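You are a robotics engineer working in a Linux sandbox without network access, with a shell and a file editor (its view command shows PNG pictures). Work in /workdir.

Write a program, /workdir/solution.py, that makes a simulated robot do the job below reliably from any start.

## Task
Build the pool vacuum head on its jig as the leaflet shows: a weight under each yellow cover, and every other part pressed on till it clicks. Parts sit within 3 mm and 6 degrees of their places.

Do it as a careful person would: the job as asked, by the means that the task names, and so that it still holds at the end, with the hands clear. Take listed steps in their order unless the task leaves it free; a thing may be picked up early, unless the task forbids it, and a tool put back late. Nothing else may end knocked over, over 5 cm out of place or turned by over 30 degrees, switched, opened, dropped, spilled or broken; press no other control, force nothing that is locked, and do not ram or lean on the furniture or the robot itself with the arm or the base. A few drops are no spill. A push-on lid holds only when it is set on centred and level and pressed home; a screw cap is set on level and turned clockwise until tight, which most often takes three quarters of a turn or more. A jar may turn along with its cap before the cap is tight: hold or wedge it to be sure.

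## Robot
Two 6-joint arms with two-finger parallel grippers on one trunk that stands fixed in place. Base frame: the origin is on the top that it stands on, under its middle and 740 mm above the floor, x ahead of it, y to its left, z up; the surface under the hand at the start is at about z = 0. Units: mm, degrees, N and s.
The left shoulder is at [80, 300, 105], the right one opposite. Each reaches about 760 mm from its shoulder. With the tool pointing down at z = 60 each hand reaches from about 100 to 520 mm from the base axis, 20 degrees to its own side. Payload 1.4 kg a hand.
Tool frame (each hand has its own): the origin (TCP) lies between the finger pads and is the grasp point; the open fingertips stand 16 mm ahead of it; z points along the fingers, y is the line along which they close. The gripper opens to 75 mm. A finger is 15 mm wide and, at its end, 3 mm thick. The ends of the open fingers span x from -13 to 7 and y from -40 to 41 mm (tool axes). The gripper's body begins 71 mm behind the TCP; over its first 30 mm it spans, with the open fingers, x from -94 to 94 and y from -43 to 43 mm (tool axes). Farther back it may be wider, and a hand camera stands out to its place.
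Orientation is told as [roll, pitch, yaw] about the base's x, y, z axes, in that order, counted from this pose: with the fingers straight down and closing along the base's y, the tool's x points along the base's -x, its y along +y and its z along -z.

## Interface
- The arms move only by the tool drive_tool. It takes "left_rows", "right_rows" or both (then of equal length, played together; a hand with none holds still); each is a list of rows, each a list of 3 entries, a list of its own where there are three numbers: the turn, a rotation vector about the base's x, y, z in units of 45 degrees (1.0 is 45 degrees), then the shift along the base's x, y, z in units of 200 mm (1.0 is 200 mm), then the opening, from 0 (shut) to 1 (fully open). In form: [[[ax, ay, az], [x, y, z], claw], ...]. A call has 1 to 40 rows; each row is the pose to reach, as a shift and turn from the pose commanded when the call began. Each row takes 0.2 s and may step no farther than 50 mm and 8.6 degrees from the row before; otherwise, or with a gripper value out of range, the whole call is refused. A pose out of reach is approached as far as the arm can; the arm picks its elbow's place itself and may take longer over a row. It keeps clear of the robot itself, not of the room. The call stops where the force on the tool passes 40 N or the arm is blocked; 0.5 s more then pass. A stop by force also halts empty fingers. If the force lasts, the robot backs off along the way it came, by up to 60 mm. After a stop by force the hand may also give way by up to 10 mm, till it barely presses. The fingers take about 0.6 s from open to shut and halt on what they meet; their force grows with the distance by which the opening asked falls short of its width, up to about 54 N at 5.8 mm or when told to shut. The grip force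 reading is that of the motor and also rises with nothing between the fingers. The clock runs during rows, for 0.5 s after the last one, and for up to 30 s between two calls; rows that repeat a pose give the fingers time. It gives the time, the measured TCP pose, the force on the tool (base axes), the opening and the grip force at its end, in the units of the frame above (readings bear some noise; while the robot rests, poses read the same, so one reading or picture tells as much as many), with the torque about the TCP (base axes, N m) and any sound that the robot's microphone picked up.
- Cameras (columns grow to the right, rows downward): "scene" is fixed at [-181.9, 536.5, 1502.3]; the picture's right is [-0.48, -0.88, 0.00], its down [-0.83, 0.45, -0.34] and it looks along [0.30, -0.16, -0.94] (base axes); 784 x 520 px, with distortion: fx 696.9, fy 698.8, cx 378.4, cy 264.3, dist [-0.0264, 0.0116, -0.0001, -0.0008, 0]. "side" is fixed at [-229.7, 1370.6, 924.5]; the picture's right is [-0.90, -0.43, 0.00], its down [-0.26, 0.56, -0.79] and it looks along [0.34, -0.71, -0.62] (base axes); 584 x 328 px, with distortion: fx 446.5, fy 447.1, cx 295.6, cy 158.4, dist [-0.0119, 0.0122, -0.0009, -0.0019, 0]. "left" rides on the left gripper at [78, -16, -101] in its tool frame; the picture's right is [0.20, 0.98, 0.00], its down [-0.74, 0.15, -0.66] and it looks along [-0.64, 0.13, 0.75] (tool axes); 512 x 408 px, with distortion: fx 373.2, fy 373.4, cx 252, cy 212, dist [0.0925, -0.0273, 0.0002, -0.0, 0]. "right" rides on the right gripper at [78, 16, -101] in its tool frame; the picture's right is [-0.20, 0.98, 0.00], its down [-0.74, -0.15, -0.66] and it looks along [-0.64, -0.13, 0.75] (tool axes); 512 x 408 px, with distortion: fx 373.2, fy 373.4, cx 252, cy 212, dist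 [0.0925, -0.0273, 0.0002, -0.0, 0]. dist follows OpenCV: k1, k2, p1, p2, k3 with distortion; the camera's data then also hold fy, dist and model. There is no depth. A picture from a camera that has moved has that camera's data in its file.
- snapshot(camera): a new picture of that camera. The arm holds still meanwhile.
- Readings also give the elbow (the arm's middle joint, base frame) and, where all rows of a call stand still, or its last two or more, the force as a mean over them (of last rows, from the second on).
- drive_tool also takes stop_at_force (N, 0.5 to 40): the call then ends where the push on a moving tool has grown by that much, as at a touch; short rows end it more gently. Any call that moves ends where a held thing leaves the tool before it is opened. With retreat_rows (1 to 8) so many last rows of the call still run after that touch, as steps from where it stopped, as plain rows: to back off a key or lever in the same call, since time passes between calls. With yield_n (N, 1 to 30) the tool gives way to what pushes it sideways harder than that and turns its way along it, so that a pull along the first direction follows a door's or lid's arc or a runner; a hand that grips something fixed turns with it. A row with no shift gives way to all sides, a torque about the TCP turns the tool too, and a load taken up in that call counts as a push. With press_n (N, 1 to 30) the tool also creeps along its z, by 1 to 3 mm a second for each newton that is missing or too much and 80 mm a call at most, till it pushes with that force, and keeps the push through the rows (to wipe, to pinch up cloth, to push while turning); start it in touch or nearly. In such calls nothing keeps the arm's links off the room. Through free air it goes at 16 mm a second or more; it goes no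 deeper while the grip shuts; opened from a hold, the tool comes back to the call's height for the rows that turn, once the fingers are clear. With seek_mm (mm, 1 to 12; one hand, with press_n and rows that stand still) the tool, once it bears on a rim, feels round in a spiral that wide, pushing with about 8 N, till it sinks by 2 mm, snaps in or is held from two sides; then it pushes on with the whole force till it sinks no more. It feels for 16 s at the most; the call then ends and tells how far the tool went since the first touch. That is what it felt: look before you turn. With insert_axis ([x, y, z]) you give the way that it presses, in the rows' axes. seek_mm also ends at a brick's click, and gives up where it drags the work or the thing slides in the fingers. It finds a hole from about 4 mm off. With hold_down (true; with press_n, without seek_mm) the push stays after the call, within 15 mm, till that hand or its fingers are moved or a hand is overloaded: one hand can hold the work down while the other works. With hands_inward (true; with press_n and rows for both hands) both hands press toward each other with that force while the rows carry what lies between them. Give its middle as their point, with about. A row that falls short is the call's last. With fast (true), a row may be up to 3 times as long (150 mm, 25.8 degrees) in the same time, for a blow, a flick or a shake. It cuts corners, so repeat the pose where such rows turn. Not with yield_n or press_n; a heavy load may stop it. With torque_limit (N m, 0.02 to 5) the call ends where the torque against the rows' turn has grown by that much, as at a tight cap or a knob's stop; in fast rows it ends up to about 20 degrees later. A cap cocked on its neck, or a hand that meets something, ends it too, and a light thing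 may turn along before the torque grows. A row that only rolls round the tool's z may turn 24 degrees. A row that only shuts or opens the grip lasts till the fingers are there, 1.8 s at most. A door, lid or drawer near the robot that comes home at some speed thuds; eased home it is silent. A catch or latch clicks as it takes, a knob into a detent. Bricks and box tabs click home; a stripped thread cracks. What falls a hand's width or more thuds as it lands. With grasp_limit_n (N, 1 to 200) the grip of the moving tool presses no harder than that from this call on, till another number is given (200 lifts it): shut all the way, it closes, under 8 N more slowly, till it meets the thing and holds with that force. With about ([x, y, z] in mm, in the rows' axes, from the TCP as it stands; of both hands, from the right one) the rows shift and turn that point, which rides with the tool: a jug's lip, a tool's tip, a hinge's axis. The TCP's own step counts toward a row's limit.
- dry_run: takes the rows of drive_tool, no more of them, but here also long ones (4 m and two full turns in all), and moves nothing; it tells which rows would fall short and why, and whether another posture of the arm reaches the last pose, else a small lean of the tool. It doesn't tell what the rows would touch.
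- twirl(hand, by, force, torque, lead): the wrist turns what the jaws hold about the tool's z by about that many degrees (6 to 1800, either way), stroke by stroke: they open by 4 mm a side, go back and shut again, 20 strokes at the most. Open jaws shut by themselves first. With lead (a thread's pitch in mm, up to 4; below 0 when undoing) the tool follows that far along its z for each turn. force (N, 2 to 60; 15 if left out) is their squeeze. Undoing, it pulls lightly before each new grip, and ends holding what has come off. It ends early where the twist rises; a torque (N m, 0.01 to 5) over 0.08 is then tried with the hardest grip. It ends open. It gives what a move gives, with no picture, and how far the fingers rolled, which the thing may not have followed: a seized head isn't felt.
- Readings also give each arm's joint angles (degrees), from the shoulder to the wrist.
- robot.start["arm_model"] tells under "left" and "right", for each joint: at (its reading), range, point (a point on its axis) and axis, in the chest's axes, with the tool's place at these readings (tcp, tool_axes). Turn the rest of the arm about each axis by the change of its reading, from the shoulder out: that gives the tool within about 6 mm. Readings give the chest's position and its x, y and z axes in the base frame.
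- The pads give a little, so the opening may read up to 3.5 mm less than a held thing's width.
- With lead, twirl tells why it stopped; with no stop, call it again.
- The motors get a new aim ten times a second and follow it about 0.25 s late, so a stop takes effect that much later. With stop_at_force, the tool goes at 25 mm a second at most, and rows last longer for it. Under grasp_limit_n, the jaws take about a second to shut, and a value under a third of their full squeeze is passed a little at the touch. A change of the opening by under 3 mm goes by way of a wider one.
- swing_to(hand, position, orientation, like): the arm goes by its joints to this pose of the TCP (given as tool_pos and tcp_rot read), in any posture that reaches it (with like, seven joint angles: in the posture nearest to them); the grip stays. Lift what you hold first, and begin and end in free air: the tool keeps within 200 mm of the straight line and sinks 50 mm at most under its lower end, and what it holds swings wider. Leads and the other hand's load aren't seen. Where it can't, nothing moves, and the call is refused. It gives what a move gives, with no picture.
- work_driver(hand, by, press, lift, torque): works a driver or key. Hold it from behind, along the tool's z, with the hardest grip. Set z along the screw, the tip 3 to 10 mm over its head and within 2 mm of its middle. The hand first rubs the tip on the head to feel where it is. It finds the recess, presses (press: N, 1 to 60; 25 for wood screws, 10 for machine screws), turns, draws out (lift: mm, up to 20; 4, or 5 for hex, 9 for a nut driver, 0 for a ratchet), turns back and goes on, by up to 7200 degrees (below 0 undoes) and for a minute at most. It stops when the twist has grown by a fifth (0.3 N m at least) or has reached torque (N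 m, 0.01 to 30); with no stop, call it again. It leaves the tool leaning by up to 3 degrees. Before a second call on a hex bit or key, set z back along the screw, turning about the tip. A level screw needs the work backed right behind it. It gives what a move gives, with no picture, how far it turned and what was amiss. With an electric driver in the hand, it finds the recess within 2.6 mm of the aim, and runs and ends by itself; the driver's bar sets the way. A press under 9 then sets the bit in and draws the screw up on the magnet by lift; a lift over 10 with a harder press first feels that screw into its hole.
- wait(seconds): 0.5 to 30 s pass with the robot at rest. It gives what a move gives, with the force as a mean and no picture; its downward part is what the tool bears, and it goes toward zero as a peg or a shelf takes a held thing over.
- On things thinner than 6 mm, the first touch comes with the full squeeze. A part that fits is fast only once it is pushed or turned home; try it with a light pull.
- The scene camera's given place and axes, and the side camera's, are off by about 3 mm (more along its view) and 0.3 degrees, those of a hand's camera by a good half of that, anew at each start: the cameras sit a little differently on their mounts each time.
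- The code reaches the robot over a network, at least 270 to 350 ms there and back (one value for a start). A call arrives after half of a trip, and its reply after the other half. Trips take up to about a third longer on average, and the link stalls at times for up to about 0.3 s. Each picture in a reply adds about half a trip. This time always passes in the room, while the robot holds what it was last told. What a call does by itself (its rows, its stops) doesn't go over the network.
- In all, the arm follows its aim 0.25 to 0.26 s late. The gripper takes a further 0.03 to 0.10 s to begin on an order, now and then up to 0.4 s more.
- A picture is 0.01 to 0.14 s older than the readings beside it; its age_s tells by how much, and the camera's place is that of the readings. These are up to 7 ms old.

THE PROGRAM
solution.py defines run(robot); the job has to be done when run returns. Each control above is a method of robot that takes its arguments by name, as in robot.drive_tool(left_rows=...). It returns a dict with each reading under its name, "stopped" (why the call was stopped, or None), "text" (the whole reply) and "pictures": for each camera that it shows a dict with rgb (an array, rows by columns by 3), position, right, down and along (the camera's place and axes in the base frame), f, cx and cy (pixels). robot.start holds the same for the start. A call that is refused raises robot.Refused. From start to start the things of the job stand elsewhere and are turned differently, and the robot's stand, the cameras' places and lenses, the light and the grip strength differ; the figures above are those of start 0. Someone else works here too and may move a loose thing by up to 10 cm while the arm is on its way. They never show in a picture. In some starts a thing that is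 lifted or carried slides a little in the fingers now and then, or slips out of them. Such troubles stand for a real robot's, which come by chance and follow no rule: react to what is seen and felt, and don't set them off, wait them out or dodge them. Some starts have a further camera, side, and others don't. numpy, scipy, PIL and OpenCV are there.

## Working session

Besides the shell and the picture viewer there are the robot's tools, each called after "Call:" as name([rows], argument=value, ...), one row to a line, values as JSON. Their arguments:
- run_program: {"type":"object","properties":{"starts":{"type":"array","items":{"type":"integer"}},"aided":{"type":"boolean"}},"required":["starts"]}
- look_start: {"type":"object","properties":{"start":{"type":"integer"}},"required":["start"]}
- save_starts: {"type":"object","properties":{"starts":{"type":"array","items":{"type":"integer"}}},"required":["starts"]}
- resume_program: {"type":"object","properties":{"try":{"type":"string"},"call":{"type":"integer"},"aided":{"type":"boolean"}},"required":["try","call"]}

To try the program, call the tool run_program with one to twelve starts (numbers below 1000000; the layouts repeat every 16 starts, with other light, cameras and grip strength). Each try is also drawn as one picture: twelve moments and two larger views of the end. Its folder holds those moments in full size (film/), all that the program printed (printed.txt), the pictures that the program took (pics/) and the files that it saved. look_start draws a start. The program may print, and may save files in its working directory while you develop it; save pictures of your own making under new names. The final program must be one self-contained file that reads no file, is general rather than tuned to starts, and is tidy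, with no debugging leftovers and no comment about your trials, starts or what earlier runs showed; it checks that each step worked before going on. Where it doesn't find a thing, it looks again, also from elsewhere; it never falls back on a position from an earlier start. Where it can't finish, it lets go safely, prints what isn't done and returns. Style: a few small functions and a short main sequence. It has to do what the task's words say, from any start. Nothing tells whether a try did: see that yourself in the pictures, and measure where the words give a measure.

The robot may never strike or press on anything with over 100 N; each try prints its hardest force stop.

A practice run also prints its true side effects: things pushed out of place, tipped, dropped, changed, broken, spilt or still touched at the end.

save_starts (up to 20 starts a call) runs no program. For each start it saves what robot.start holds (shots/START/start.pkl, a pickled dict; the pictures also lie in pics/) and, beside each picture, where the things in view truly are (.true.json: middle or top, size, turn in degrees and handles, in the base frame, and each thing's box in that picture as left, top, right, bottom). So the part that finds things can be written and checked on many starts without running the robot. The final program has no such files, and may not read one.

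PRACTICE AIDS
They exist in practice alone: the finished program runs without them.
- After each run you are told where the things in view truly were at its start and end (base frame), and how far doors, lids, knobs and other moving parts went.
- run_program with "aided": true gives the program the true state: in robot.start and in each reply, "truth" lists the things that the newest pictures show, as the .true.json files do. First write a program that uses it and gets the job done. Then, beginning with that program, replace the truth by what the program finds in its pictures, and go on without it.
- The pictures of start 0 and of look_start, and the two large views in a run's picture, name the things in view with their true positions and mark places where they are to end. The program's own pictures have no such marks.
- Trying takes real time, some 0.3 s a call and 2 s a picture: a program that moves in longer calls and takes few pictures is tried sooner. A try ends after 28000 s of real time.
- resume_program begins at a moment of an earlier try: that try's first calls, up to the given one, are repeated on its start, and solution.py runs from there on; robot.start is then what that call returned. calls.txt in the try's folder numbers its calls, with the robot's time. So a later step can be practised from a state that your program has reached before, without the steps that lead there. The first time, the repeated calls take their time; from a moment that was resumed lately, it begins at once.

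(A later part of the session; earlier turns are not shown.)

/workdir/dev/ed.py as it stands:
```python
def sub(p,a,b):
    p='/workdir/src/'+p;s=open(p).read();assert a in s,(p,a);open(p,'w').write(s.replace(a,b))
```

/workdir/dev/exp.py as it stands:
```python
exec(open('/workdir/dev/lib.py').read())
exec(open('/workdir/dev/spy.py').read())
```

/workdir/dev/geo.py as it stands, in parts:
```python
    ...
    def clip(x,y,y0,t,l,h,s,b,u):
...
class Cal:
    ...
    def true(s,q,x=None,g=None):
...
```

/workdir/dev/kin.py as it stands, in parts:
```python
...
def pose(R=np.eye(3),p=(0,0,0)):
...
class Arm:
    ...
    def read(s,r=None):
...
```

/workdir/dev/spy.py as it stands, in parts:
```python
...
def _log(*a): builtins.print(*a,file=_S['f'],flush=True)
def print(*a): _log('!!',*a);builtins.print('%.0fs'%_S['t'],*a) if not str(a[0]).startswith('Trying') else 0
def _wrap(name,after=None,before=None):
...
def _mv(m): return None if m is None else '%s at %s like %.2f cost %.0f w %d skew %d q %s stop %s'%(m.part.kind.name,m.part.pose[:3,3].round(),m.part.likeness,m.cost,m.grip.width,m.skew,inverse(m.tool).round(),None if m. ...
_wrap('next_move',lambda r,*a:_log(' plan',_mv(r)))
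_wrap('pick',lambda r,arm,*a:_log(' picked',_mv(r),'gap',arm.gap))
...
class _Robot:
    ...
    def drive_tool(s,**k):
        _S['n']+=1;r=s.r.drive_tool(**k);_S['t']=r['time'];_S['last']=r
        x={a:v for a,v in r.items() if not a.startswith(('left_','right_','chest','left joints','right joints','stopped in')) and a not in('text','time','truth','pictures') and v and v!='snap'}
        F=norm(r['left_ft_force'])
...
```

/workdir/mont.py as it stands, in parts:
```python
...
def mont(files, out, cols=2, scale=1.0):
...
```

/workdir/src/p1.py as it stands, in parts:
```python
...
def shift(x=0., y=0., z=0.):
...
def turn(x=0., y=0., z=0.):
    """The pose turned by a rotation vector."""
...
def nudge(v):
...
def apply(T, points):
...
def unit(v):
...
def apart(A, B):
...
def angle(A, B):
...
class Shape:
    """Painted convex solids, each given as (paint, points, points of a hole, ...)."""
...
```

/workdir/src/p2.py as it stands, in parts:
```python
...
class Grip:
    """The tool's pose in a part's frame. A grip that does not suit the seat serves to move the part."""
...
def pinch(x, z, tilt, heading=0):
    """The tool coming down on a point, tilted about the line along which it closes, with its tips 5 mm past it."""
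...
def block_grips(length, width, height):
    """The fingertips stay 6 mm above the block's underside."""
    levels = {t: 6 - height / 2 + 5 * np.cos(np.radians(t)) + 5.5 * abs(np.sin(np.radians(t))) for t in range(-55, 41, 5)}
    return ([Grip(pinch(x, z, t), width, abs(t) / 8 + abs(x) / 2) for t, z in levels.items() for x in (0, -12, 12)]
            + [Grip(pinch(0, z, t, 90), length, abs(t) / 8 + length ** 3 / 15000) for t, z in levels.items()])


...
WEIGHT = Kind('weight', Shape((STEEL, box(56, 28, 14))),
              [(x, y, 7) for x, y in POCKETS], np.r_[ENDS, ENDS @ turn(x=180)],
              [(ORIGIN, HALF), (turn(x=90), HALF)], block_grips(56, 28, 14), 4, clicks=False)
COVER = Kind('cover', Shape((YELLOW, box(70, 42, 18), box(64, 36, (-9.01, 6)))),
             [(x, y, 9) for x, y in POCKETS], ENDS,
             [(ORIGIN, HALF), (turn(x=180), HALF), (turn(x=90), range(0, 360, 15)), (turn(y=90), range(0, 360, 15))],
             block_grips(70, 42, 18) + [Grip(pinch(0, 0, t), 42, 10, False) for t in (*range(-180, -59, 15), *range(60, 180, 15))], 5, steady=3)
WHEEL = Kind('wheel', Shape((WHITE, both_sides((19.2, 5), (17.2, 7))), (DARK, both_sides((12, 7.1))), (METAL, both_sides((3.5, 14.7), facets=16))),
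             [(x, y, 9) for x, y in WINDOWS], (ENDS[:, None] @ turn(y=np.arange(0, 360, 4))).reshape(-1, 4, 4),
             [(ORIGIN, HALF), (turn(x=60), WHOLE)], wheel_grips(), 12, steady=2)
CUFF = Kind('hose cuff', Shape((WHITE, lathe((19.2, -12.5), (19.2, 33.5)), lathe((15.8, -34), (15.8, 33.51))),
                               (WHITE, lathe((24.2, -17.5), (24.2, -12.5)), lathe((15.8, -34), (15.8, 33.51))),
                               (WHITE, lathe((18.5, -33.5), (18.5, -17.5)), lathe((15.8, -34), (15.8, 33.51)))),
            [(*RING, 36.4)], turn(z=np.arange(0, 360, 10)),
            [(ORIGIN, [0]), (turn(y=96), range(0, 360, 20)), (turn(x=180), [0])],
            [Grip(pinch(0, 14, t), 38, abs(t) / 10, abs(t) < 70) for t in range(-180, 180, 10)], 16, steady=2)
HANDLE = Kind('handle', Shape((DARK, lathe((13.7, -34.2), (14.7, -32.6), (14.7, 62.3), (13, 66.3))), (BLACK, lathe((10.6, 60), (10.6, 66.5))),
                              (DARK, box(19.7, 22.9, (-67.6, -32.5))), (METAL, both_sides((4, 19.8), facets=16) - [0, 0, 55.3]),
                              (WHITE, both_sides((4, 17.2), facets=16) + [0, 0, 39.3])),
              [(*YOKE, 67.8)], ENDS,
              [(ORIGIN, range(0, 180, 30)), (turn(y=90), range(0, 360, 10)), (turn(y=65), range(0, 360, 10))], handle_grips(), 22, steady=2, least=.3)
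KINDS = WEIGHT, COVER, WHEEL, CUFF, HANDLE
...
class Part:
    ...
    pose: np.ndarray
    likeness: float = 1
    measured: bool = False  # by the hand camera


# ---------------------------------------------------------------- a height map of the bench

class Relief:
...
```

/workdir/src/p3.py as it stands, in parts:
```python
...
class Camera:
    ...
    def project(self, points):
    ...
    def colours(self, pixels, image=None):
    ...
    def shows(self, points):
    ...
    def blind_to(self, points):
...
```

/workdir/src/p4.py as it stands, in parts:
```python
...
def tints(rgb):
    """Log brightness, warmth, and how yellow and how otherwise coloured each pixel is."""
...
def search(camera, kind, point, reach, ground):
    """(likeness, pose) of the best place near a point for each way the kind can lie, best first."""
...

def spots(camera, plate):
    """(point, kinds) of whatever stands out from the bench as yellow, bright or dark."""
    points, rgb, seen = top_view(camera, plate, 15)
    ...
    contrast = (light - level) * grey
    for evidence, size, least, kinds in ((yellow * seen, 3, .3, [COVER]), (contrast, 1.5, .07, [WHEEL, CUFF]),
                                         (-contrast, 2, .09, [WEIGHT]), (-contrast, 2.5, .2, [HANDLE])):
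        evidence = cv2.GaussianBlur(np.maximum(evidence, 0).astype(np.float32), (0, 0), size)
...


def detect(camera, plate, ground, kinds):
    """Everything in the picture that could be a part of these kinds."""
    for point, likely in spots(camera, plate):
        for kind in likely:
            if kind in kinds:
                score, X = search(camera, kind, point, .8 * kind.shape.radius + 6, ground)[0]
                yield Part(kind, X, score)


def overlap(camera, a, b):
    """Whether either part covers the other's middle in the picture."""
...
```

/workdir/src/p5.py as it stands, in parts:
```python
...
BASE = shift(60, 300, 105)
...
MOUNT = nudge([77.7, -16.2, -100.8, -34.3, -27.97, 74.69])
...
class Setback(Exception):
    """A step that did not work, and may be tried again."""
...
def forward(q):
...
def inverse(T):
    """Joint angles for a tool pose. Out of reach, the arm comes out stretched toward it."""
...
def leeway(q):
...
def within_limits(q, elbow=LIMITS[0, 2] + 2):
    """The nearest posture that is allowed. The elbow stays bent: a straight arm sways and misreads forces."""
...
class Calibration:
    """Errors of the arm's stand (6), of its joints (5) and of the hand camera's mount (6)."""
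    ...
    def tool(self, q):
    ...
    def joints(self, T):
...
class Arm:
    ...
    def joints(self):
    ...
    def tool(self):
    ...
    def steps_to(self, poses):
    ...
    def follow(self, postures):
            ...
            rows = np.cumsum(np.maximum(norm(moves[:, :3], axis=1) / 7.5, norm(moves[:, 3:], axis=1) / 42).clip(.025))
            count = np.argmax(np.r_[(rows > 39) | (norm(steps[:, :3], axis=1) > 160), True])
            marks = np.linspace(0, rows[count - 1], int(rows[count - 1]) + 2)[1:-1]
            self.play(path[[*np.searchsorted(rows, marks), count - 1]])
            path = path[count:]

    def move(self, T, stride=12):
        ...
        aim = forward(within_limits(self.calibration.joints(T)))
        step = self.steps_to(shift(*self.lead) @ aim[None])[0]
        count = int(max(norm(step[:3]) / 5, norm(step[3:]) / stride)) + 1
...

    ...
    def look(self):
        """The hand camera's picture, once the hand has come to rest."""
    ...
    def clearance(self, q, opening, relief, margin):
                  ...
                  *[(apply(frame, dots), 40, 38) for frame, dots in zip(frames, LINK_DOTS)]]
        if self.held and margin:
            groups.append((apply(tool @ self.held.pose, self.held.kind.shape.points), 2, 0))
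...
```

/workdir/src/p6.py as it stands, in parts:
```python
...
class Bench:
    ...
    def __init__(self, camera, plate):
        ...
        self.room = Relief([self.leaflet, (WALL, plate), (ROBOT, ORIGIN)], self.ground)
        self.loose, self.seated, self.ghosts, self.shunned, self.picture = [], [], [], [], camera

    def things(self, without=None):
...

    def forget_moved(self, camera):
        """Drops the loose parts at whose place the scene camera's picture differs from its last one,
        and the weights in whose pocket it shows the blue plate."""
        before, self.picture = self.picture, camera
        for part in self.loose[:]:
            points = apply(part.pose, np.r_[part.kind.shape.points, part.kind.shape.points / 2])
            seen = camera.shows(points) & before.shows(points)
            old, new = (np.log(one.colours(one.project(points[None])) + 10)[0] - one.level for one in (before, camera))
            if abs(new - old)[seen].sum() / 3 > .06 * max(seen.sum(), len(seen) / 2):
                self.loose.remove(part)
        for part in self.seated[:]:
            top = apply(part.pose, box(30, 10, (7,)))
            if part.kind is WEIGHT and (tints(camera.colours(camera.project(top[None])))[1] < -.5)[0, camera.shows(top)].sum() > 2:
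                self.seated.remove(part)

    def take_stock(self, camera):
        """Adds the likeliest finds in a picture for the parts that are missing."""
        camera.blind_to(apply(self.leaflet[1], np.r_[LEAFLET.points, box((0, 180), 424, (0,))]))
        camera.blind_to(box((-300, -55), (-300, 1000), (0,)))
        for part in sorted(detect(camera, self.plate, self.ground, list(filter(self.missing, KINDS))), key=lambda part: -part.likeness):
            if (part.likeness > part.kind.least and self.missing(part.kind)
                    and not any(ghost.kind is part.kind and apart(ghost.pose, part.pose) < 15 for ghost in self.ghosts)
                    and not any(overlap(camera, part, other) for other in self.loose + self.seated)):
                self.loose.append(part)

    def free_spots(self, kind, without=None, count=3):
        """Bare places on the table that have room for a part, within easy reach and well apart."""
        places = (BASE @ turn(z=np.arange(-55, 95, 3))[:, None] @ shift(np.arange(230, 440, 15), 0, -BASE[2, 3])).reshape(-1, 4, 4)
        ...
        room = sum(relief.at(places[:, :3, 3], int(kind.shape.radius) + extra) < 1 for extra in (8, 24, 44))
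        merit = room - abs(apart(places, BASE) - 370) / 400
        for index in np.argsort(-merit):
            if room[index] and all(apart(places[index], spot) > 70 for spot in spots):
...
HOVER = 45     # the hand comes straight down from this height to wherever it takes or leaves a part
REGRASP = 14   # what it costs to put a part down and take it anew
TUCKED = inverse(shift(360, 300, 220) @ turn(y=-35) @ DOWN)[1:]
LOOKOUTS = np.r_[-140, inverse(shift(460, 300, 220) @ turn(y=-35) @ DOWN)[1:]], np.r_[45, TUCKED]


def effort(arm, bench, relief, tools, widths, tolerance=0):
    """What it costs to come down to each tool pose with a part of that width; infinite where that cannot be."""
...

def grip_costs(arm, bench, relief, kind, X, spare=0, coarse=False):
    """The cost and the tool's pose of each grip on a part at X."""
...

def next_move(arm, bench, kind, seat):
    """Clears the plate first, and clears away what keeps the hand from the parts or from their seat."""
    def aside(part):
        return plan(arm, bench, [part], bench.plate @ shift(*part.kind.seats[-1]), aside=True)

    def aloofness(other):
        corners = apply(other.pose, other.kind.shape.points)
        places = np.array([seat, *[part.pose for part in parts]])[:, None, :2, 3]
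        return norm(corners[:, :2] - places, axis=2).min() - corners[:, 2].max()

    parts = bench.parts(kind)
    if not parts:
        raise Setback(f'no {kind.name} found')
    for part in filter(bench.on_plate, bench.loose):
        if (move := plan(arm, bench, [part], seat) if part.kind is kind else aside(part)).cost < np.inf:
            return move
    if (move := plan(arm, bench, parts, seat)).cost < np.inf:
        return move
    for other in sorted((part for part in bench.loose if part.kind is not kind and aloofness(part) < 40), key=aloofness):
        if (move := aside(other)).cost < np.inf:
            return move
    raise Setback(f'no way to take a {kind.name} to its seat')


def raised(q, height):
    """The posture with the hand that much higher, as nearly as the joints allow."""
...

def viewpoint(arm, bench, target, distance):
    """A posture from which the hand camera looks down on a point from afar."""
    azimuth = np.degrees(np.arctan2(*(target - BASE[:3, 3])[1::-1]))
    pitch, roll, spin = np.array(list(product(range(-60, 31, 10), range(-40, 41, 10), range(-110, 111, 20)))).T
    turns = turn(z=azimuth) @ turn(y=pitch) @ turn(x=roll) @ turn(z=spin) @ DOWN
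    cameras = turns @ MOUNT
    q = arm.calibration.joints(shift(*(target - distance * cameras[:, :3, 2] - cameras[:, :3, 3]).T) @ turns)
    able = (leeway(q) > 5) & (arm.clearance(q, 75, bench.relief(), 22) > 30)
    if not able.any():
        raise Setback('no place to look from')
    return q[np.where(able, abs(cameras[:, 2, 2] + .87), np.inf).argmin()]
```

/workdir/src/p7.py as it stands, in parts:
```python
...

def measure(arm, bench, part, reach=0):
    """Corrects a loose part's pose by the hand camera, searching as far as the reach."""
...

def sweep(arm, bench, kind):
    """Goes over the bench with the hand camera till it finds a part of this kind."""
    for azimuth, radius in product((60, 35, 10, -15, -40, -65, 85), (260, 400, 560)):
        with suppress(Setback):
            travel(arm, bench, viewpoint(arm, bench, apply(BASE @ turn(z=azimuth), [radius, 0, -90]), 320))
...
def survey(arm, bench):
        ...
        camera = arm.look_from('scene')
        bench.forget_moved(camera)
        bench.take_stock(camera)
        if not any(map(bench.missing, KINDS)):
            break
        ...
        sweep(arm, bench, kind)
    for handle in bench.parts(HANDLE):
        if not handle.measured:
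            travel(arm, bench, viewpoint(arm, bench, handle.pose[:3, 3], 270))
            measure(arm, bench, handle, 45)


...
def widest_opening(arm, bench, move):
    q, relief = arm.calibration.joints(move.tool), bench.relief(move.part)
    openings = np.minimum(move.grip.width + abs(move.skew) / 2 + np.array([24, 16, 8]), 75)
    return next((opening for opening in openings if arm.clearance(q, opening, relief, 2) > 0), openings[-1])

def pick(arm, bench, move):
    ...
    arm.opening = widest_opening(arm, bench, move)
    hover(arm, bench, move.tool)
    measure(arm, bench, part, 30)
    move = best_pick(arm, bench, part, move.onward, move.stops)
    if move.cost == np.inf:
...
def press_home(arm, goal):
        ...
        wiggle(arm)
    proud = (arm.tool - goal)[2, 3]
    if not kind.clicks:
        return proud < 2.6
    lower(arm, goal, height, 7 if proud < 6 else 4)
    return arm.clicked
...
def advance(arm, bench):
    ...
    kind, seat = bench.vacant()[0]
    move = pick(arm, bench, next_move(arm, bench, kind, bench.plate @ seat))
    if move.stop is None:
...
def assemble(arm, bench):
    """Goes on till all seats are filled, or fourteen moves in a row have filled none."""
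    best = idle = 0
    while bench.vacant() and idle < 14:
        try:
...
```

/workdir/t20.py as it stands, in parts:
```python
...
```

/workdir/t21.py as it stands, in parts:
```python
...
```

```bash
cd /workdir; cp -r src src_bak1; python - <<'E'
exec(open('/workdir/dev/ed.py').read())
# ---- kit
sub('p2.py','''    return ([Grip(pinch(x, z, t), width, abs(t) / 8 + abs(x) / 2) for t, z in levels.items() for x in (0, -12, 12)]
            + [Grip(pinch(0, z, t, 90), length, abs(t) / 8 + length ** 3 / 15000) for t, z in levels.items()])''',
'''    return ([Grip(pinch(x, z, t), width, abs(t) / 8 + abs(x) / 2, t >= -25) for t, z in levels.items() for x in (0, -12, 12)]
            + [Grip(pinch(0, z, t, 90), length, abs(t) / 8 + length ** 3 / 15000, t >= -25) for t, z in levels.items()])''')
sub('p2.py','''    """The fingertips stay 6 mm above the block's underside."""''','''    """The fingertips stay 6 mm above the block's underside. Tilted far back, the camera would not see the seat."""''')
sub('p2.py','''    likeness: float = 1
    measured: bool = False  # by the hand camera
''','''    likeness: float = 1
    found: np.ndarray = None  # where a picture first showed it
    measured: bool = False    # by the hand camera
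    picture: object = None    # the scene camera's last picture of it
''')
# ---- finding
sub('p4.py','''def spots(camera, plate):
    """(point, kinds) of whatever stands out from the bench as yellow, bright or dark."""''','''def change(before, camera, points):
    """How much two pictures differ at each point of a grid, and where both show it."""
    old, new = (np.log(one.colours(one.project(points)) + 10) - one.level for one in (before, camera))
    seen = before.shows(points) & camera.shows(points)
    return abs(new - old).mean(-1) * seen, seen


def changed(before, camera, part):
    """Whether two pictures differ at a part's place; None where they do not both show it."""
    differences, seen = change(before, camera, apply(part.pose, np.r_[part.kind.shape.points, part.kind.shape.points / 2])[None])
    return differences.sum() > .06 * seen.sum() if seen.mean() > .4 else None


def spots(camera, plate, before):
    """(point, kinds) of whatever stands out as yellow, bright or dark, or is new since an earlier picture."""''')
sub('p4.py','''    for evidence, size, least, kinds in ((yellow * seen, 3, .3, [COVER]), (contrast, 1.5, .07, [WHEEL, CUFF]),
                                         (-contrast, 2, .09, [WEIGHT]), (-contrast, 2.5, .2, [HANDLE])):''',
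'''    novelty = change(before, camera, points)[0] if before else grey * (abs(apply(inv(plate), points)[..., :2]) < [90, 180]).all(2) / 4
    for evidence, size, least, kinds in ((yellow * seen, 3, .3, [COVER]), (contrast, 1.5, .07, [WHEEL, CUFF]),
                                         (-contrast, 2, .09, [WEIGHT]), (-contrast, 2.5, .2, [HANDLE]), (novelty, 3, .1, KINDS)):''')
sub('p4.py','''def detect(camera, plate, ground, kinds):
    """Everything in the picture that could be a part of these kinds."""
    for point, likely in spots(camera, plate):
        for kind in likely:
            if kind in kinds:
                score, X = search(camera, kind, point, .8 * kind.shape.radius + 6, ground)[0]
                yield Part(kind, X, score)
''','''def detect(camera, plate, ground, kinds, before):
    """Everything in the picture that could be a part of these kinds; the likelier if an earlier picture lacks it."""
    for point, likely in spots(camera, plate, before):
        for kind in likely:
            if kind in kinds:
                score, X = search(camera, kind, point, .8 * kind.shape.radius + 6, ground)[0]
                part = Part(kind, X, score, found=X)
                part.likeness += .2 * bool(before and changed(before, camera, part))
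                yield part
''')
# ---- arm
sub('p5.py','''        step = self.steps_to(shift(*self.lead) @ aim[None])[0]''','''        step = self.steps_to(forward(within_limits(inverse(shift(*self.lead) @ aim[None]))))[0]''')
sub('p5.py','''            marks = np.linspace(0, rows[count - 1], int(rows[count - 1]) + 2)[1:-1]
''','''            marks = rows[count - 1] - np.r_[np.linspace(rows[count - 1], 0, int(rows[count - 1]) + 2)[1:-1], .2].clip(0, rows[count - 1])
''')
sub('p5.py','''(rows > 39)''','''(rows > 38)''')
sub('p5.py','''        if self.held and margin:''','''        if self.held and margin > 0:''')
# ---- bench
sub('p6.py','''        self.loose, self.seated, self.ghosts, self.shunned, self.picture = [], [], [], [], camera
''','''        self.loose, self.seated, self.ghosts, self.shunned, self.first_picture = [], [], [], [], camera
''')
s=open('src/p6.py').read()
a=s.index('    def forget_moved');b=s.index('    def free_spots')
s=s[:a]+'''    def forget_moved(self, camera):
        """Drops the loose parts at whose place the scene camera's picture differs from its last one,
        and the weights in whose pocket it shows the blue plate."""
        for part in self.loose[:]:
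            moved = changed(part.picture or camera, camera, part)
            if moved:
                self.loose.remove(part)
            elif moved is not None:
                part.picture = camera
        for part in self.seated[:]:
            top = apply(part.pose, box(30, 10, (7,)))
            if part.kind is WEIGHT and (tints(camera.colours(camera.project(top[None])))[1] < -.5)[0, camera.shows(top)].sum() > 2:
                self.seated.remove(part)

    def take_stock(self, camera, before=None):
        """Adds the likeliest finds in a picture for the parts that are missing. Each vain look tells against a find."""
        camera.blind_to(apply(self.leaflet[1], np.r_[LEAFLET.points, box((0, 180), 424, (0,))]))
        camera.blind_to(box((-300, -55), (-300, 1000), (0,)))
        finds = list(detect(camera, self.plate, self.ground, list(filter(self.missing, KINDS)), before))
        for part, ghost in product(finds, self.ghosts):
            part.likeness -= .13 * (ghost.kind is part.kind and apart(ghost.found, part.pose) < 15)
        for part in sorted(finds, key=lambda part: -part.likeness):
            if (part.likeness > part.kind.least and self.missing(part.kind)
                    and not any(overlap(camera, part, other) for other in self.loose + self.seated)):
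                self.loose.append(part)

'''+s[b:]
open('src/p6.py','w').write(s)
sub('p6.py','''        merit = room - abs(apart(places, BASE) - 370) / 400
''','''        merit = room - abs(apart(places, BASE) - 370) / 400 - np.exp(-places[:, 0, 3] / 80)
''')
s=open('src/p6.py').read()
a=s.index('def effort');b=s.index('def grip_costs')
s=s[:a]+'''def tightness(arm, relief, q, widths, tolerance):
    """What it costs that there is little room around the hand in these postures."""
    costs, tight = np.zeros(len(q)), np.arange(len(q))
    for slack, margin, cost in (20, 8, 1.5), (14, 2, 6.5), (8, 0, CRAMPED), (3, -2, np.inf):
        if len(tight):
            tight = tight[arm.clearance(q[tight], np.minimum(widths[tight] + slack, 75), relief, margin) < min(margin, 0) - tolerance]
            costs[tight] = cost
    return costs


def effort(arm, bench, relief, tools, widths, tolerance=0):
    """What it costs to come down to each tool pose with a part of that width; infinite where that cannot be."""
    costs, widths = np.full(tools.shape[:-2], np.inf), np.broadcast_to(widths, tools.shape[:-2])
    able = (tools[..., 2, 2] < -.4) & (abs(tools[..., 2, 1]) < .45) & (widths < 72)
    if able.any():
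        q = arm.calibration.joints(tools[able])
        fine = (leeway(q) > 3) & (apart(forward(raised(q, HOVER)), shift(z=HOVER) @ forward(q)) < 16)
        able[able.copy()], q = fine, q[fine]
    if able.any():
        T = tools[able]
        costs[able] = (tightness(arm, relief, q, widths[able], tolerance) + abs(q[:, 5]) / 100 + np.exp((46 - q[:, 2]) / 7)
                       + 6 * np.exp(-leeway(q) / 10) + 4 * np.exp(-leeway(raised(q, HOVER)) / 4)
                       + 4 * np.arccos(-T[:, 2, 2].clip(-1, 1)) + 10 * abs(T[:, 2, 1])
                       + sum(8 * np.exp(-(apart(T, bad) / 20) ** 2 - (angle(T, bad) / 15) ** 2) for bad in bench.shunned))
    return costs


'''+s[b:]
a=s.index('def next_move');b=s.index('def raised')
s=s[:a]+'''def next_move(arm, bench, kind, seat):
    """Clears the plate first, and clears away what keeps the hand from the parts or from their seat."""
    def aside(part):
        return plan(arm, bench, [part], bench.plate @ shift(*part.kind.seats[-1]), aside=True)

    def hinders(other):
        return any(apart(other.pose, X) < 250 for X in (seat, *[part.pose for part in parts])) and other not in parts

    parts = bench.parts(kind)
    for part in filter(bench.on_plate, bench.loose):
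        if (move := plan(arm, bench, [part], seat) if part.kind is kind else aside(part)).cost < np.inf:
            return move
    best = plan(arm, bench, parts, seat)
    for other in filter(hinders, bench.loose[:] if best.cost > CRAMPED else []):
        bench.loose.remove(other)
        eased = plan(arm, bench, parts, seat).cost
        bench.loose.append(other)
        if eased < best.cost - 25 and (move := aside(other)).cost < best.cost:
            return move
    return best


'''+s[b:]
s=s.replace('''REGRASP = 14   # what it costs to put a part down and take it anew
''','''REGRASP = 14   # what it costs to put a part down and take it anew
CRAMPED = 60   # and to work where the hand may brush against something
''')
open('src/p6.py','w').write(s)
# ---- looking
s=open('src/p7.py').read()
a=s.index('def measure');b=s.index('def sweep')
s=s[:a]+'''def measure(arm, bench, part):
    """Corrects a loose part's pose by the hand camera: finely if that has seen it there, else by a search."""
    camera, kind = arm.look(), part.kind

    def best_fit(guesses, *spreads):
        fits = [fit(camera, kind.shape, X, belief_along(ORIGIN, X, *spreads), bench.around(X, part), (12, 8, 5, 3, 2)) for X in guesses]
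        return max(fits, key=lambda found: found[1] - apart(found[0], part.pose) / 200)

    X, score = part.pose, 0
    if part.measured:
        across = (0, 0), (-4, 0), (4, 0), (0, -4), (0, 4)
        X, score = best_fit([shift(*camera.pose[:3, :2] @ step) @ part.pose for step in across], 1.2, 1.2, 1.2, 1.5, 1.5, 2)
    if score < .55:
        guesses = [part.pose] + [Y for _, Y in search(camera, kind, part.pose[:3, 3], 10 + kind.shape.radius * .7, bench.ground)[:3]]
        found = best_fit([Y @ turn(z=roll) for Y in guesses for roll in ((0, -35, 35) if kind is HANDLE else (0,))], 10, 10, 3, 4, 4, 10)
        if found[1] > score + .1:
            X, score = found
    if score < (.33 if part.measured else .43):
        bench.loose.remove(part)
        bench.ghosts += [part] * (part.found is not None)
        raise Setback(f'the {kind.name} is not where it was seen')
    part.pose, part.measured = X, True


def inspect(arm, bench, part):
    travel(arm, bench, viewpoint(arm, bench, part.pose[:3, 3], 150 + 1.7 * part.kind.shape.radius))
    measure(arm, bench, part)


'''+s[b:]
s=s.replace('''        bench.forget_moved(camera)
        bench.take_stock(camera)
''','''        bench.forget_moved(camera)
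        bench.take_stock(camera, bench.first_picture)
''')
s=s.replace('''    for handle in bench.parts(HANDLE):
        if not handle.measured:
            travel(arm, bench, viewpoint(arm, bench, handle.pose[:3, 3], 270))
            measure(arm, bench, handle, 45)
''','''    for part in bench.loose:
        if not part.measured and (part.kind is HANDLE or bench.on_plate(part)):
            inspect(arm, bench, part)


def choose(arm, bench, kind, seat):
    """The next move. Before it takes a roundabout way or gives up, it has a close look at the parts in question."""
    while bench.parts(kind):
        move = next_move(arm, bench, kind, seat)
        direct = move.cost < CRAMPED and move.stop is None
        doubtful = [part for part in [move.part] + bench.parts(kind) * (move.part.kind is not kind or move.cost > CRAMPED) if not part.measured]
        if direct or not doubtful:
            if move.cost == np.inf:
                raise Setback(f'no way to take a {kind.name} to its seat')
            return move
        inspect(arm, bench, doubtful[0])
    raise Setback(f'no {kind.name} found')
''')
s=s.replace('np.array([24, 16, 8])','np.array([24, 16, 8, 4])')
s=s.replace('''    return next((opening for opening in openings if arm.clearance(q, opening, relief, 2) > 0), openings[-1])''',
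'''    return next((opening for margin in (2, 0) for opening in openings[:3] if arm.clearance(q, opening, relief, margin) > 0), openings[3])''')
s=s.replace('''    hover(arm, bench, move.tool)
    measure(arm, bench, part, 30)
    move = best_pick''','''    if (move.tool @ MOUNT)[2, 2] < -.53:
        hover(arm, bench, move.tool)
        measure(arm, bench, part)
    elif not part.measured:
        inspect(arm, bench, part)
    move = best_pick''')
s=s.replace('''    proud = (arm.tool - goal)[2, 3]
    if not kind.clicks:
        return proud < 2.6
''','''    *off, proud = (arm.tool - goal)[:3, 3]
    if not kind.clicks:
        return proud < 2.6 and norm(off) < 3
''')
s=s.replace("pick(arm, bench, next_move(arm, bench, kind, bench.plate @ seat))","pick(arm, bench, choose(arm, bench, kind, bench.plate @ seat))")
s=s.replace("or fourteen moves","or twenty moves").replace("idle < 14","idle < 20")
open('src/p7.py','w').write(s)
E
cat dev/exp2.py | head -40; cat solution.py
```

```text
def pulls(arm,goal,name):
    def st(tag): r=_S['last'];_log('   ',name,tag,'dev',(arm.tool-goal)[:3,3].round(1),'F',r['left_ft_force'],r.get('heard'),arm.clicked)
    def step(*v): arm.play([shift(*v)@arm.command]*2);st(v)
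    st('start');step(0,0,0)
    for k in range(12):
        step(0,0,1)
        if not arm.clicked: break
    for k in range(16):
        step(0,0,-1)
        if arm.clicked: break
    step(0,0,-1);step(0,0,-1)
    for v in ((2,0,0),(2,0,0),(-6,0,0),(-2,0,0),(4,2,0),(0,2,0),(0,-6,0),(0,-2,0),(0,4,0)): step(*v)
def _run(robot):
    arm=Arm(robot);bench=find_bench(arm);calibrate(arm,bench);survey(arm,bench)
    h=bench.parts(HANDLE)[0];cams=[];az=np.degrees(np.arctan2(*(h.pose[:3,3]-BASE[:3,3])[1::-1]))
    for pitch,roll,spin,dz,dist in ((-10,0,0,-20,200),(20,0,0,0,220),(-10,20,90,-20,200),(-10,-20,-90,-20,200),(-20,-15,60,-20,190),(-20,15,-60,-20,190),(-30,0,0,-30,170),(0,0,0,45,130),(-10,-10,80,45,130),(-10,10,-80,45,130)):
        T=turn(z=az)@turn(y=pitch)@turn(x=roll)@turn(z=spin)@DOWN;C=T@MOUNT
        q=arm.calibration.joints(shift(*(h.pose[:3,3]+[0,0,dz]-dist*unit(C[:3,2]-.25*C[:3,1])-C[:3,3]))@T)
        ok=leeway(q)>2 and arm.clearance(q,75,bench.relief(),8)>5;_log('view',q.round(),ok)
        if ok:
            with suppress(Setback): travel(arm,bench,q);cams.append((arm.look().pose,arm.tool,arm.gap,_S['n']))
    pickle.dump((h.pose,cams),open('handle.pkl','wb'))
    for kind in (WHEEL,HANDLE,COVER):
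        seat=shift(*kind.seats[0])
        for _ in range(6):
            try:
                survey(arm,bench)
                move=pick(arm,bench,next_move(arm,bench,kind,bench.plate@seat))
                if move.stop is not None: put_down(arm,bench,[move.stop]);continue
                hover(arm,bench,landing(arm,bench,[bench.plate@seat]))
                for _ in range(3):
                    goal=line_up(arm,bench,seat)
                    if press_home(arm,goal): pulls(arm,goal,kind.name);break
                    arm.move(shift(z=kind.entry+15)@goal)
                let_go(arm);bench.seated.append(Part(kind,bench.plate@seat));break
            except Setback as e: print(e);recover(arm,bench)
import sys; sys.path.insert(0,'/workdir/dev')
from exp import run
```

```bash
cd /workdir; python - <<'E'
exec(open('/workdir/dev/ed.py').read())
sub('p4.py','''    novelty = change(before, camera, points)[0] if before else grey * (abs(apply(inv(plate), points)[..., :2]) < [90, 180]).all(2) / 4
''','''    novelty, _ = change(before or camera, camera, points)
''')
sub('p4.py','''                part = Part(kind, X, score, found=X)
                part.likeness += .2 * bool(before and changed(before, camera, part))
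''','''                part = Part(kind, X, score, found=X, picture=before and camera)
                if before and score > .35 and changed(before, camera, part):
                    part.likeness += .2
''')
sub('p7.py','''            bench.take_stock(camera)
            return bench''','''            bench.take_stock(camera, bench.first_picture)
            return bench''')
sub('p7.py','10 + kind.shape.radius * .7','18 + kind.shape.radius / 2')
s=open('src/p6.py').read()
a=s.index('    def hinders');b=s.index('def raised')
s=s[:a]+'''    def distance(other):
        return min(apart(other.pose, X) for X in (seat, *[part.pose for part in parts]))

    def cost_without(other):
        bench.loose.remove(other)
        cost = plan(arm, bench, parts, seat).cost
        bench.loose.append(other)
        return cost

    parts = bench.parts(kind)
    for part in filter(bench.on_plate, bench.loose):
        if (move := plan(arm, bench, [part], seat) if part.kind is kind else aside(part)).cost < np.inf:
            return move
    best = plan(arm, bench, parts, seat)
    if best.cost > CRAMPED:
        eased = {other: cost_without(other) for other in sorted(bench.loose, key=distance) if other not in parts and distance(other) < 220}
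        for other in sorted(eased, key=eased.get):
            if eased[other] <= best.cost - 25 and (move := aside(other)).cost < best.cost:
                return move
    return best


'''+s[b:]
s=s.replace('''    return q[np.where(able, abs(cameras[:, 2, 2] + .87), np.inf).argmin()]''','''    return q[np.where(able, abs(cameras[:, 2, 2] + .87) + np.exp((25 - q[:, 2]) / 10), np.inf).argmin()]''')
open('src/p6.py','w').write(s)
E
cat > t30.py <<'E'
exec(open('t21.py').read().split("if __name__")[0])
def cham(L,W,H,c): return Shape((STEEL,np.r_[box(L,W-2*c,H-2*c),box(L-2*c,W,H-2*c),box(L-2*c,W-2*c,H)]))
S=dict(box=WEIGHT.shape,s4=Shape((STEEL,box(55.6,27.6,13.6))),s8=Shape((STEEL,box(55.2,27.2,13.2))),c6=cham(56,28,14,.6),c10=cham(56,28,14,1))
R={k:[] for k in S};Hd={k:[] for k in S};rng=np.random.default_rng(0)
for run in sorted(glob.glob('runs/015_start*')):
    run=run[5:]
    for f in sorted(glob.glob(f'runs/{run}/f*_m_wei.jpg'))[:8]+sorted(glob.glob(f'runs/{run}/f*_seat.jpg'))[:7]:
        n=int(f.split('/')[-1][1:5]);c,tool,keep=logged(run,n);sh,X0,X,o=keep[0]
        if sh is not WEIGHT.shape or c.pose[2,2]>-.6 or n==85: continue
        ds=[nudge(rng.normal(size=6)*[1,1,1,1.5,1.5,1.5]) for _ in range(3)]
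        for k,s in S.items():
            if 'seat' in f:
                F=[fit(c,s,X@d,belief_along(tool,X,5,1.2,5,2.5,8,2.5),o,(12,8,5,3,2)) for d in ds];Y,sc=max(F,key=lambda f:f[1]);L=inv(tool)@Y
                Hd[k].append([sc,*L[:3,3],np.degrees(np.arcsin(L[2,0]*np.sign(L[0,0]))),np.std([f[0][:3,3] for f in F],0).max()])
            else:
                F=[fit(c,s,X@d,belief_along(ORIGIN,X,10,10,4,5,5,10),o,(12,8,5,3,2)) for d in ds];Y,sc=max(F,key=lambda f:f[1])
                R[k].append([sc,Y[2,3],np.degrees(np.arccos(abs(Y[2,2]))),np.std([f[0][:3,3] for f in F],0).max()])
for k in S: a=np.array(R[k]);h=np.array(Hd[k]);print(k,len(a),a.mean(0),a.std(0),'held',len(h),h.mean(0),h.std(0))
E
time python t30.py
```

```text
box 37 [0.74 7.02 1.53 0.31] [0.08 1.7  1.09 0.7 ] held 35 [ 0.73  0.54  0.05 15.02  0.28  0.59] [0.08 1.4  0.44 2.51 2.93 0.77]
s4 37 [0.74 8.36 1.66 0.31] [0.08 1.31 1.68 0.64] held 35 [ 0.73  1.36 -0.04 13.79 -0.19  0.52] [0.08 1.6  0.47 2.51 2.91 0.71]
s8 37 [0.73 9.94 1.85 0.32] [0.08 1.28 1.77 0.57] held 35 [ 0.72  2.22 -0.17 12.42 -0.7   0.44] [0.08 1.46 0.37 2.49 2.81 0.51]
c6 37 [0.67 8.98 1.79 0.29] [0.07 1.15 2.32 0.47] held 35 [ 0.67  2.11 -0.38 12.36 -1.87  0.51] [0.09 1.87 0.57 2.87 3.01 0.77]
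c10 37 [0.57 9.68 1.78 0.28] [0.07 1.42 1.68 0.49] held 35 [ 0.62  2.52 -0.5  11.46 -1.97  0.28] [0.07 1.38 0.46 2.49 2.53 0.32]
real	1m31.895s
user	1m30.329s
sys	0m0.842s
```

```bash
cd /workdir; python - <<'E'
s=open('dev/spy.py').read()
s=s.replace("'stopped in'))","'stopped in','stops so far'))")
s=s.replace("_wrap('next_move',","""def _dump(arm,b):
    P=lambda L:[(KINDS.index(p.kind),p.pose,p.likeness,p.measured) for p in L]
    pickle.dump(dict(plate=b.plate,boards=[X for _,X in b.fixtures[2:]],leaflet=b.leaflet[1],loose=P(b.loose),seated=P(b.seated),shunned=b.shunned,cal=vars(arm.calibration),reading=arm.reading,gap=arm.gap,
        held=arm.held and P([arm.held])),open('b%04d.pkl'%_S['n'],'wb'))
_wrap('recover',None,_dump);_wrap('next_move',None,lambda arm,b,*a:_dump(arm,b))
_wrap('inspect',lambda r,arm,b,p:_log('   inspected',p.kind.name,p.pose[:3,3].round(),'q',arm.joints.round()))
_ts=Bench.take_stock
def _t(self,*a):
    old=self.loose[:];_ts(self,*a);new=[p for p in self.loose if p not in old]
    if new: _log('   found',*['%s %s %.2f;'%(p.kind.name[:3],p.pose[:3,3].round().astype(int),p.likeness) for p in new])
Bench.take_stock=_t
_wrap('next_move',""")
open('dev/spy.py','w').write(s)
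E
cat > t31.py <<'E'
from t16 import *
def true_bench(s,rng=None):
    arm,B=fake(s);T=json.load(open(f'shots/{s-16}/pics/000_scene.true.json'));T=T if isinstance(T,list) else T['things']
    C=np.array([t['centre'][:2] for t in T if 'wheel' in t['name'] or 'weight' in t['name']],float);pairs=[]
    for p in B.loose:
        d=norm(C-p.pose[:2,3],axis=1)
        if d.min()<32 and p.kind in KINDS[:3]: pairs.append((p.pose[:2,3],C[d.argmin()]))
    a,b=map(np.array,zip(*pairs));z=lambda v:(v-v.mean(0))@[1,1j];th=np.degrees(np.angle((z(b)*z(a).conj()).sum()))
    M=shift(*a.mean(0))@turn(z=-th)@shift(*-b.mean(0))
    e=Calibration.USUAL.copy()
    if rng: e+=rng.normal(size=17)*Calibration.SPREAD*np.r_[.3,.3,.5,.5,.5,0,np.ones(11)]
    arm.calibration=Calibration(e);arm.calibration.stand=M@arm.calibration.stand
    return arm,B
def dry(arm,B):
    out=[]
    for k in KINDS:
        out.append(k.name[:3])
        for seat in k.seats:
            S=B.plate@shift(*seat);o=''
            for n in range(6):
                m=next_move(arm,B,k,S)
                if m.cost==np.inf: o+='FAIL'+str([p.pose[:2,3].round().tolist() for p in B.loose if p.kind is k]);break
                o+=('' if m.part.kind is k else m.part.kind.name[:3])+'%.0f'%m.cost;j3=arm.calibration.joints(m.tool)[2]
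                if j3<42: o+='[J%d]'%j3
                if (m.tool@MOUNT)[2,2]>-.53:
                    try: q=viewpoint(arm,B,m.part.pose[:3,3],150+1.7*m.part.kind.shape.radius);el=np.degrees(np.arcsin(-(forward(q)@MOUNT)[2,2]));o+='<e%d,J%d>'%(el,q[2]) if el<45 or q[2]<45 else ''
                    except Setback: o+='NOVIEW'
                if m.stop is None: B.loose.remove(m.part);B.seated.append(Part(k,S));break
                m.part.pose=m.stop;o+='(%d,%d)>'%(m.skew,m.grip.width)
            out.append(o)
    return ' '.join(out)
if __name__=='__main__':
  for s in map(int,sys.argv[1:]):
    t=time.time();o=dry(*true_bench(s%100,np.random.default_rng(s) if s>100 else None));print(s%100-16,'%.0fs'%(time.time()-t),o,flush=True)
E
nproc; for g in "16 17 18 19" "20 21 22 23" "24 25 26 27" "28 29 30 31"; do python t31.py $g > v/d_${g:0:2}.txt 2>&1 & done; wait; cat v/d_16.txt v/d_20.txt v/d_24.txt v/d_28.txt
```

```text
2
0 115s wei 1 1 2 2 cov 2 3 4 26(0,42)>3 whe 2 2 2 4 4 4 23(0,38)>2 50NOVIEW(0,38)>23(0,38)>2 hos 3 han 37(0,28)>13
1 101s wei 1 3 7NOVIEW 29(0,28)>2 cov 3 5 4 9 whe 2 2 3 4 4 13[J34]NOVIEW han35(0,28)>42[J40]NOVIEW(13,38)>2 50NOVIEW(-26,38)>2 hos 3 han 13
2 74s wei 1 1 2 31(0,28)>2 cov 1 3 4 9 whe 1 2 2 2 3 27(0,38)>4 27NOVIEW(0,38)>2 31(-26,14)>2 hos 3 han 66(0,28)>36(0,28)>13
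3 75s wei 1 1 2 7 cov 2 4 6 16 whe 2 2 2 3 3 6 41NOVIEW(0,38)>2 han68(0,28)>44[J38](0,38)>2 hos 3 han 40(0,28)>12
4 59s wei 1 1 5 20NOVIEW cov 2 5 8 30<e50,J42>(13,42)>3 whe 2 2 3 3 3NOVIEW 5NOVIEW 4 5 hos 3 han 33(0,28)>12
5 67s wei 1 2 8 47NOVIEW(-13,56)>1 cov 2 3 3 39(13,42)>3 whe 2 2 2 5 4 4 6NOVIEW 21(0,38)>2 hos 4 han 39(0,28)>13
6 87s wei 1 2 4 26(0,28)>2 cov 2 5 7 27(0,42)>3 whe 1 2 3 4NOVIEW 3 4 6NOVIEW han35(0,28)>FAIL[[597.0, 747.0]] hos 5 han 11
7 69s wei 1 1 5 19 cov 1 5 4 33 whe 1 2 2 3 2 5<e66,J44> 24<e65,J44>(0,38)>2 35[J41](0,38)>2 hos 3 han 15
8 125s wei 1 1 6 27(0,28)>3 cov 2 4 3 7 whe 2 2 3 han31(0,28)>4 4 7 28(0,38)>2 29NOVIEW(0,38)>2 hos 3 han 13
9 103s wei 1 2 3 6 cov 1 3 4 56NOVIEW(0,70)>3 whe 2 2 3 8NOVIEW 21(0,38)>2 26NOVIEW(0,38)>4 25(0,38)>2 38[J32]NOVIEW(-13,14)>2 hos 3 han 37(0,28)>12
10 68s wei han37(0,28)>1 2 2 3 cov 1 5 4 40<e50,J35>(-26,42)>3 whe 2 2 3 4 4 23(0,38)>2 26NOVIEW(0,38)>2 27(0,38)>2 hos 3 han 15
11 57s wei 2 2 8 29NOVIEW(0,28)>1 cov 1 3 3 5 whe 1 2 3 4 5NOVIEW 6 25(0,38)>2 31(0,38)>2 hos 3 han 46(13,28)>12
12 64s wei 1 2 2 8 cov 2 5 5 11 whe 2 2 2 3 3 6NOVIEW 5 28(0,38)>2 hos 4 han 35(0,28)>13
Traceback (most recent call last):
  File "/workdir/t31.py", line 34, in <module>
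    t=time.time();o=dry(*true_bench(s%100,np.random.default_rng(s) if s>100 else None));print(s%100-16,'%.0fs'%(time.time()-t),o,flush=True)
                    ~~~^^^^^^^^^^^^^^^^^^^^^^^^^^^^^^^^^^^^^^^^^^^^^^^^^^^^^^^^^^^^^^^^
  File "/workdir/t31.py", line 21, in dry
    m=next_move(arm,B,k,S)
  File "/workdir/src/p6.py", line 191, in next_move
    best = plan(arm, bench, parts, seat)
  File "/workdir/src/p6.py", line 159, in plan
    kind, only = parts[0].kind, parts[0] if len(parts) == 1 else None
                 ~~~~~^^^
IndexError: list index out of range
```

```bash
cd /workdir; python - <<'E'
exec(open('/workdir/dev/ed.py').read())
s=open('src/p6.py').read()
a=s.index('def viewpoint')
s=s[:a]+'''def viewpoint(arm, bench, target, distance):
    """A posture from which the hand camera looks down steeply on a point, from about this distance."""
    azimuth = np.degrees(np.arctan2(*(target - BASE[:3, 3])[1::-1]))
    pitch, roll, spin, farther = np.array(list(product(range(-60, 31, 10), range(-40, 41, 10), range(-110, 111, 20), (1, 1.2, 1.5)))).T
    turns = turn(z=azimuth) @ turn(y=pitch) @ turn(x=roll) @ turn(z=spin) @ DOWN
    cameras = turns @ MOUNT
    lines = cameras[:, :3, :3] @ unit(np.array([0, -.2, 1]))
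    q = arm.calibration.joints(shift(*(target - distance * farther[:, None] * lines - cameras[:, :3, 3]).T) @ turns)
    costs = abs(lines[:, 2] + .87) + farther / 4 + np.exp((28 - q[:, 2]) / 10) + abs(roll) / 400
    able = np.flatnonzero(leeway(q) > 5)
    able = able[arm.clearance(q[able], 75, bench.relief(), 14) > 15]
    if not len(able):
        raise Setback('no place to look from')
    return q[able[costs[able].argmin()]]
'''
open('src/p6.py','w').write(s)
sub('p7.py','''def inspect(arm, bench, part):
''','''def inspect(arm, bench, part):
    arm.opening = 75
''')
sub('p7.py','''    """Goes over the bench with the hand camera till it finds a part of this kind."""
''','''    """Goes over the bench with the hand camera till it finds a part of this kind."""
    arm.opening = 75
''')
E
cat > t32.py <<'E'
from t31 import *
arm,B=true_bench(22)
for r in (560,600,630,660,690,720):
    t=np.array([60+r*.64,300+r*.77,19]);B0=B.loose;B.loose=[]
    q=viewpoint(arm,B,t,184);C=arm.calibration.tool(q)@MOUNT;l=t-C[:3,3];print(r,q.round(),norm(l).round(),np.degrees(np.arcsin(-unit(l)[2])).round());B.loose=B0
w=max(B.parts(WHEEL),key=lambda p:apart(p.pose,BASE));print(w.pose,inv(B.plate)@w.pose[:,3],apart(inv(arm.calibration.stand)@w.pose,BASE@shift(z=-86)))
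from t28 import best
import t28;t28.arm=arm
for name,rel in (('none',Relief([])),('ground',B.ground),('room',B.room),('all',B.relief(w))):
    t28.rel=rel;print(name,best(w.pose))
print([(p.kind.name,p.pose[:3,3].round()) for p in B.loose if apart(p.pose,w.pose)<250])
E
python t32.py
```

```text
560 [-54.  32.  83.  36.  88. 107.] 184.0 62.0
600 [-54.  41.  67.  42.  88. 107.] 184.0 62.0
630 [-58.  43.  74.  26.  74. 104.] 184.0 61.0
660 [-54.  47.  64.  29.  87. 108.] 184.0 56.0
690 [-57.  44.  73.  14.  75. 106.] 221.0 53.0
720 [-52.  49.  63.  18.  88. 109.] 221.0 49.0
[[  0.42  -0.91   0.   596.55]
 [  0.91   0.42   0.   747.38]
 [  0.     0.     1.    19.2 ]
 [  0.     0.     0.     1.  ]] [283.89 349.8   -5.85   1.  ] 703.7951637141784
none (np.float64(11.991630273754527), -13, 14, array([-37.,  64.,  41.,  20., 102.,   9.]))
ground (np.float64(inf), 0, 14, array([-41.,  73.,  17.,  91.,  90.,  24.]))
room (np.float64(inf), 0, 14, array([-41.,  73.,  17.,  91.,  90.,  24.]))
all (np.float64(inf), 0, 14, array([-41.,  73.,  17.,  91.,  90.,  24.]))
[('handle', array([414., 810.,  66.])), ('wheel', array([597., 747.,  19.])), ('wheel', array([578., 661.,  19.])), ('wheel', array([409., 610.,  19.]))]
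```

```bash
cd /workdir; cat > t32.py <<'E'
from t31 import *
for s in (22,17):
  arm,B=true_bench(s)
  w=max(B.parts(WHEEL),key=lambda p:apart(p.pose,BASE));print([(inv(B.plate)@X)[:2,3].round() for _,X in B.fixtures[2:]])
  for skew in (0,-13,13,-26,26,-39,39):
    X=shift(*w.pose[:3,3])@turn(z=skew)@shift(*-w.pose[:3,3])@w.pose
    for g0,gs in ((14,WHEEL.grips[:1]),(38,WHEEL.grips[1:])):
        T=(X@WHEEL.twins[:,None]@np.array([g.pose for g in gs])).reshape(-1,4,4);T=T[(T[:,2,2]<-.4)&(abs(T[:,2,1])<.45)];q=arm.calibration.joints(T);ok=leeway(q)>3
        if ok.any():
            T,q=T[ok],q[ok];c=[arm.clearance(q,g0+8,r,m) for r,m in ((B.ground,0),(B.ground,-2),(Relief([]),0))];i=c[0].argmax()
            cam=apply(inv(B.plate),apply(T[i],HAND_DOTS[-10:-2]));print(s,skew,g0,ok.sum(),q[i].round(),[x[i].round(1) for x in c],cam[cam[:,2].argmin()].round())
E
python t32.py; python - <<'E'
import cv2
a=cv2.imread('/workdir/start0/pics/000_scene.png')[0:130,520:660];b=cv2.imread('/workdir/start0/pics/000_side.png')
print(b.shape)
import sys;sys.path.insert(0,'/workdir')
from mont import mont
mont([cv2.resize(a,None,fx=4.5,fy=4.5,interpolation=cv2.INTER_CUBIC),cv2.resize(b[20:180,170:330],None,fx=3.7,fy=3.7,interpolation=cv2.INTER_CUBIC)],'/workdir/v/a.png',2,1)
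E
```

```text
[array([ 71., 326.]), array([165., 196.])]
22 0 14 2 [-34.  65.  40.  19. 117.  17.] [np.float64(-6.8), np.float64(-6.8), np.float64(-6.8)] [220. 190. -29.]
22 -13 14 3 [-37.  64.  41.  20. 102.   9.] [np.float64(-12.7), np.float64(-12.7), np.float64(5.3)] [185. 207. -17.]
22 13 38 8 [-47.  71.  33.  22.  50. -52.] [np.float64(-28.8), np.float64(-28.8), np.float64(-19.8)] [123. 361. -42.]
22 -26 14 3 [-40.  62.  45.  17.  89.  -0.] [np.float64(-8.3), np.float64(-8.3), np.float64(5.3)] [155. 233. -17.]
22 26 38 40 [-42.  67.  37.  23.  70. -43.] [np.float64(-8.3), np.float64(-8.3), np.float64(0.7)] [123. 316. -21.]
22 -39 14 3 [-43.  64.  40.  21.  76.  -9.] [np.float64(-3.7), np.float64(-3.7), np.float64(5.3)] [132. 265. -17.]
22 39 38 74 [-40.  67.  36.  23.  81. -31.] [np.float64(-6.1), np.float64(-6.1), np.float64(2.9)] [135. 279. -19.]
[array([ 69., 325.]), array([162., 197.])]
17 0 38 60 [-34.  66.  37.  24. 106.  37.] [np.float64(5.1), np.float64(5.1), np.float64(5.1)] [266. 230.  -8.]
17 -13 38 108 [-36.  67.  35.  25.  96.  25.] [np.float64(6.7), np.float64(6.7), np.float64(6.7)] [226. 220.  -9.]
17 13 38 25 [-32.  68.  33.  27. 116.  49.] [np.float64(3.5), np.float64(3.5), np.float64(3.5)] [297. 223.  -8.]
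17 -26 38 132 [-39.  69.  31.  27.  83.  15.] [np.float64(6.7), np.float64(6.7), np.float64(6.7)] [196. 242.  -9.]
17 26 14 2 [-44.  69.  32.  25.  57. -21.] [np.float64(-15.7), np.float64(-15.7), np.float64(-6.8)] [139. 338. -29.]
17 -39 38 132 [-33.  69.  30.  27.  97. -15.] [np.float64(-3.9), np.float64(-3.9), np.float64(5.1)] [186. 253. -17.]
17 39 14 3 [-40.  64.  39.  22.  71. -13.] [np.float64(-3.7), np.float64(-3.7), np.float64(5.3)] [148. 300. -17.]
(328, 584, 3)
```

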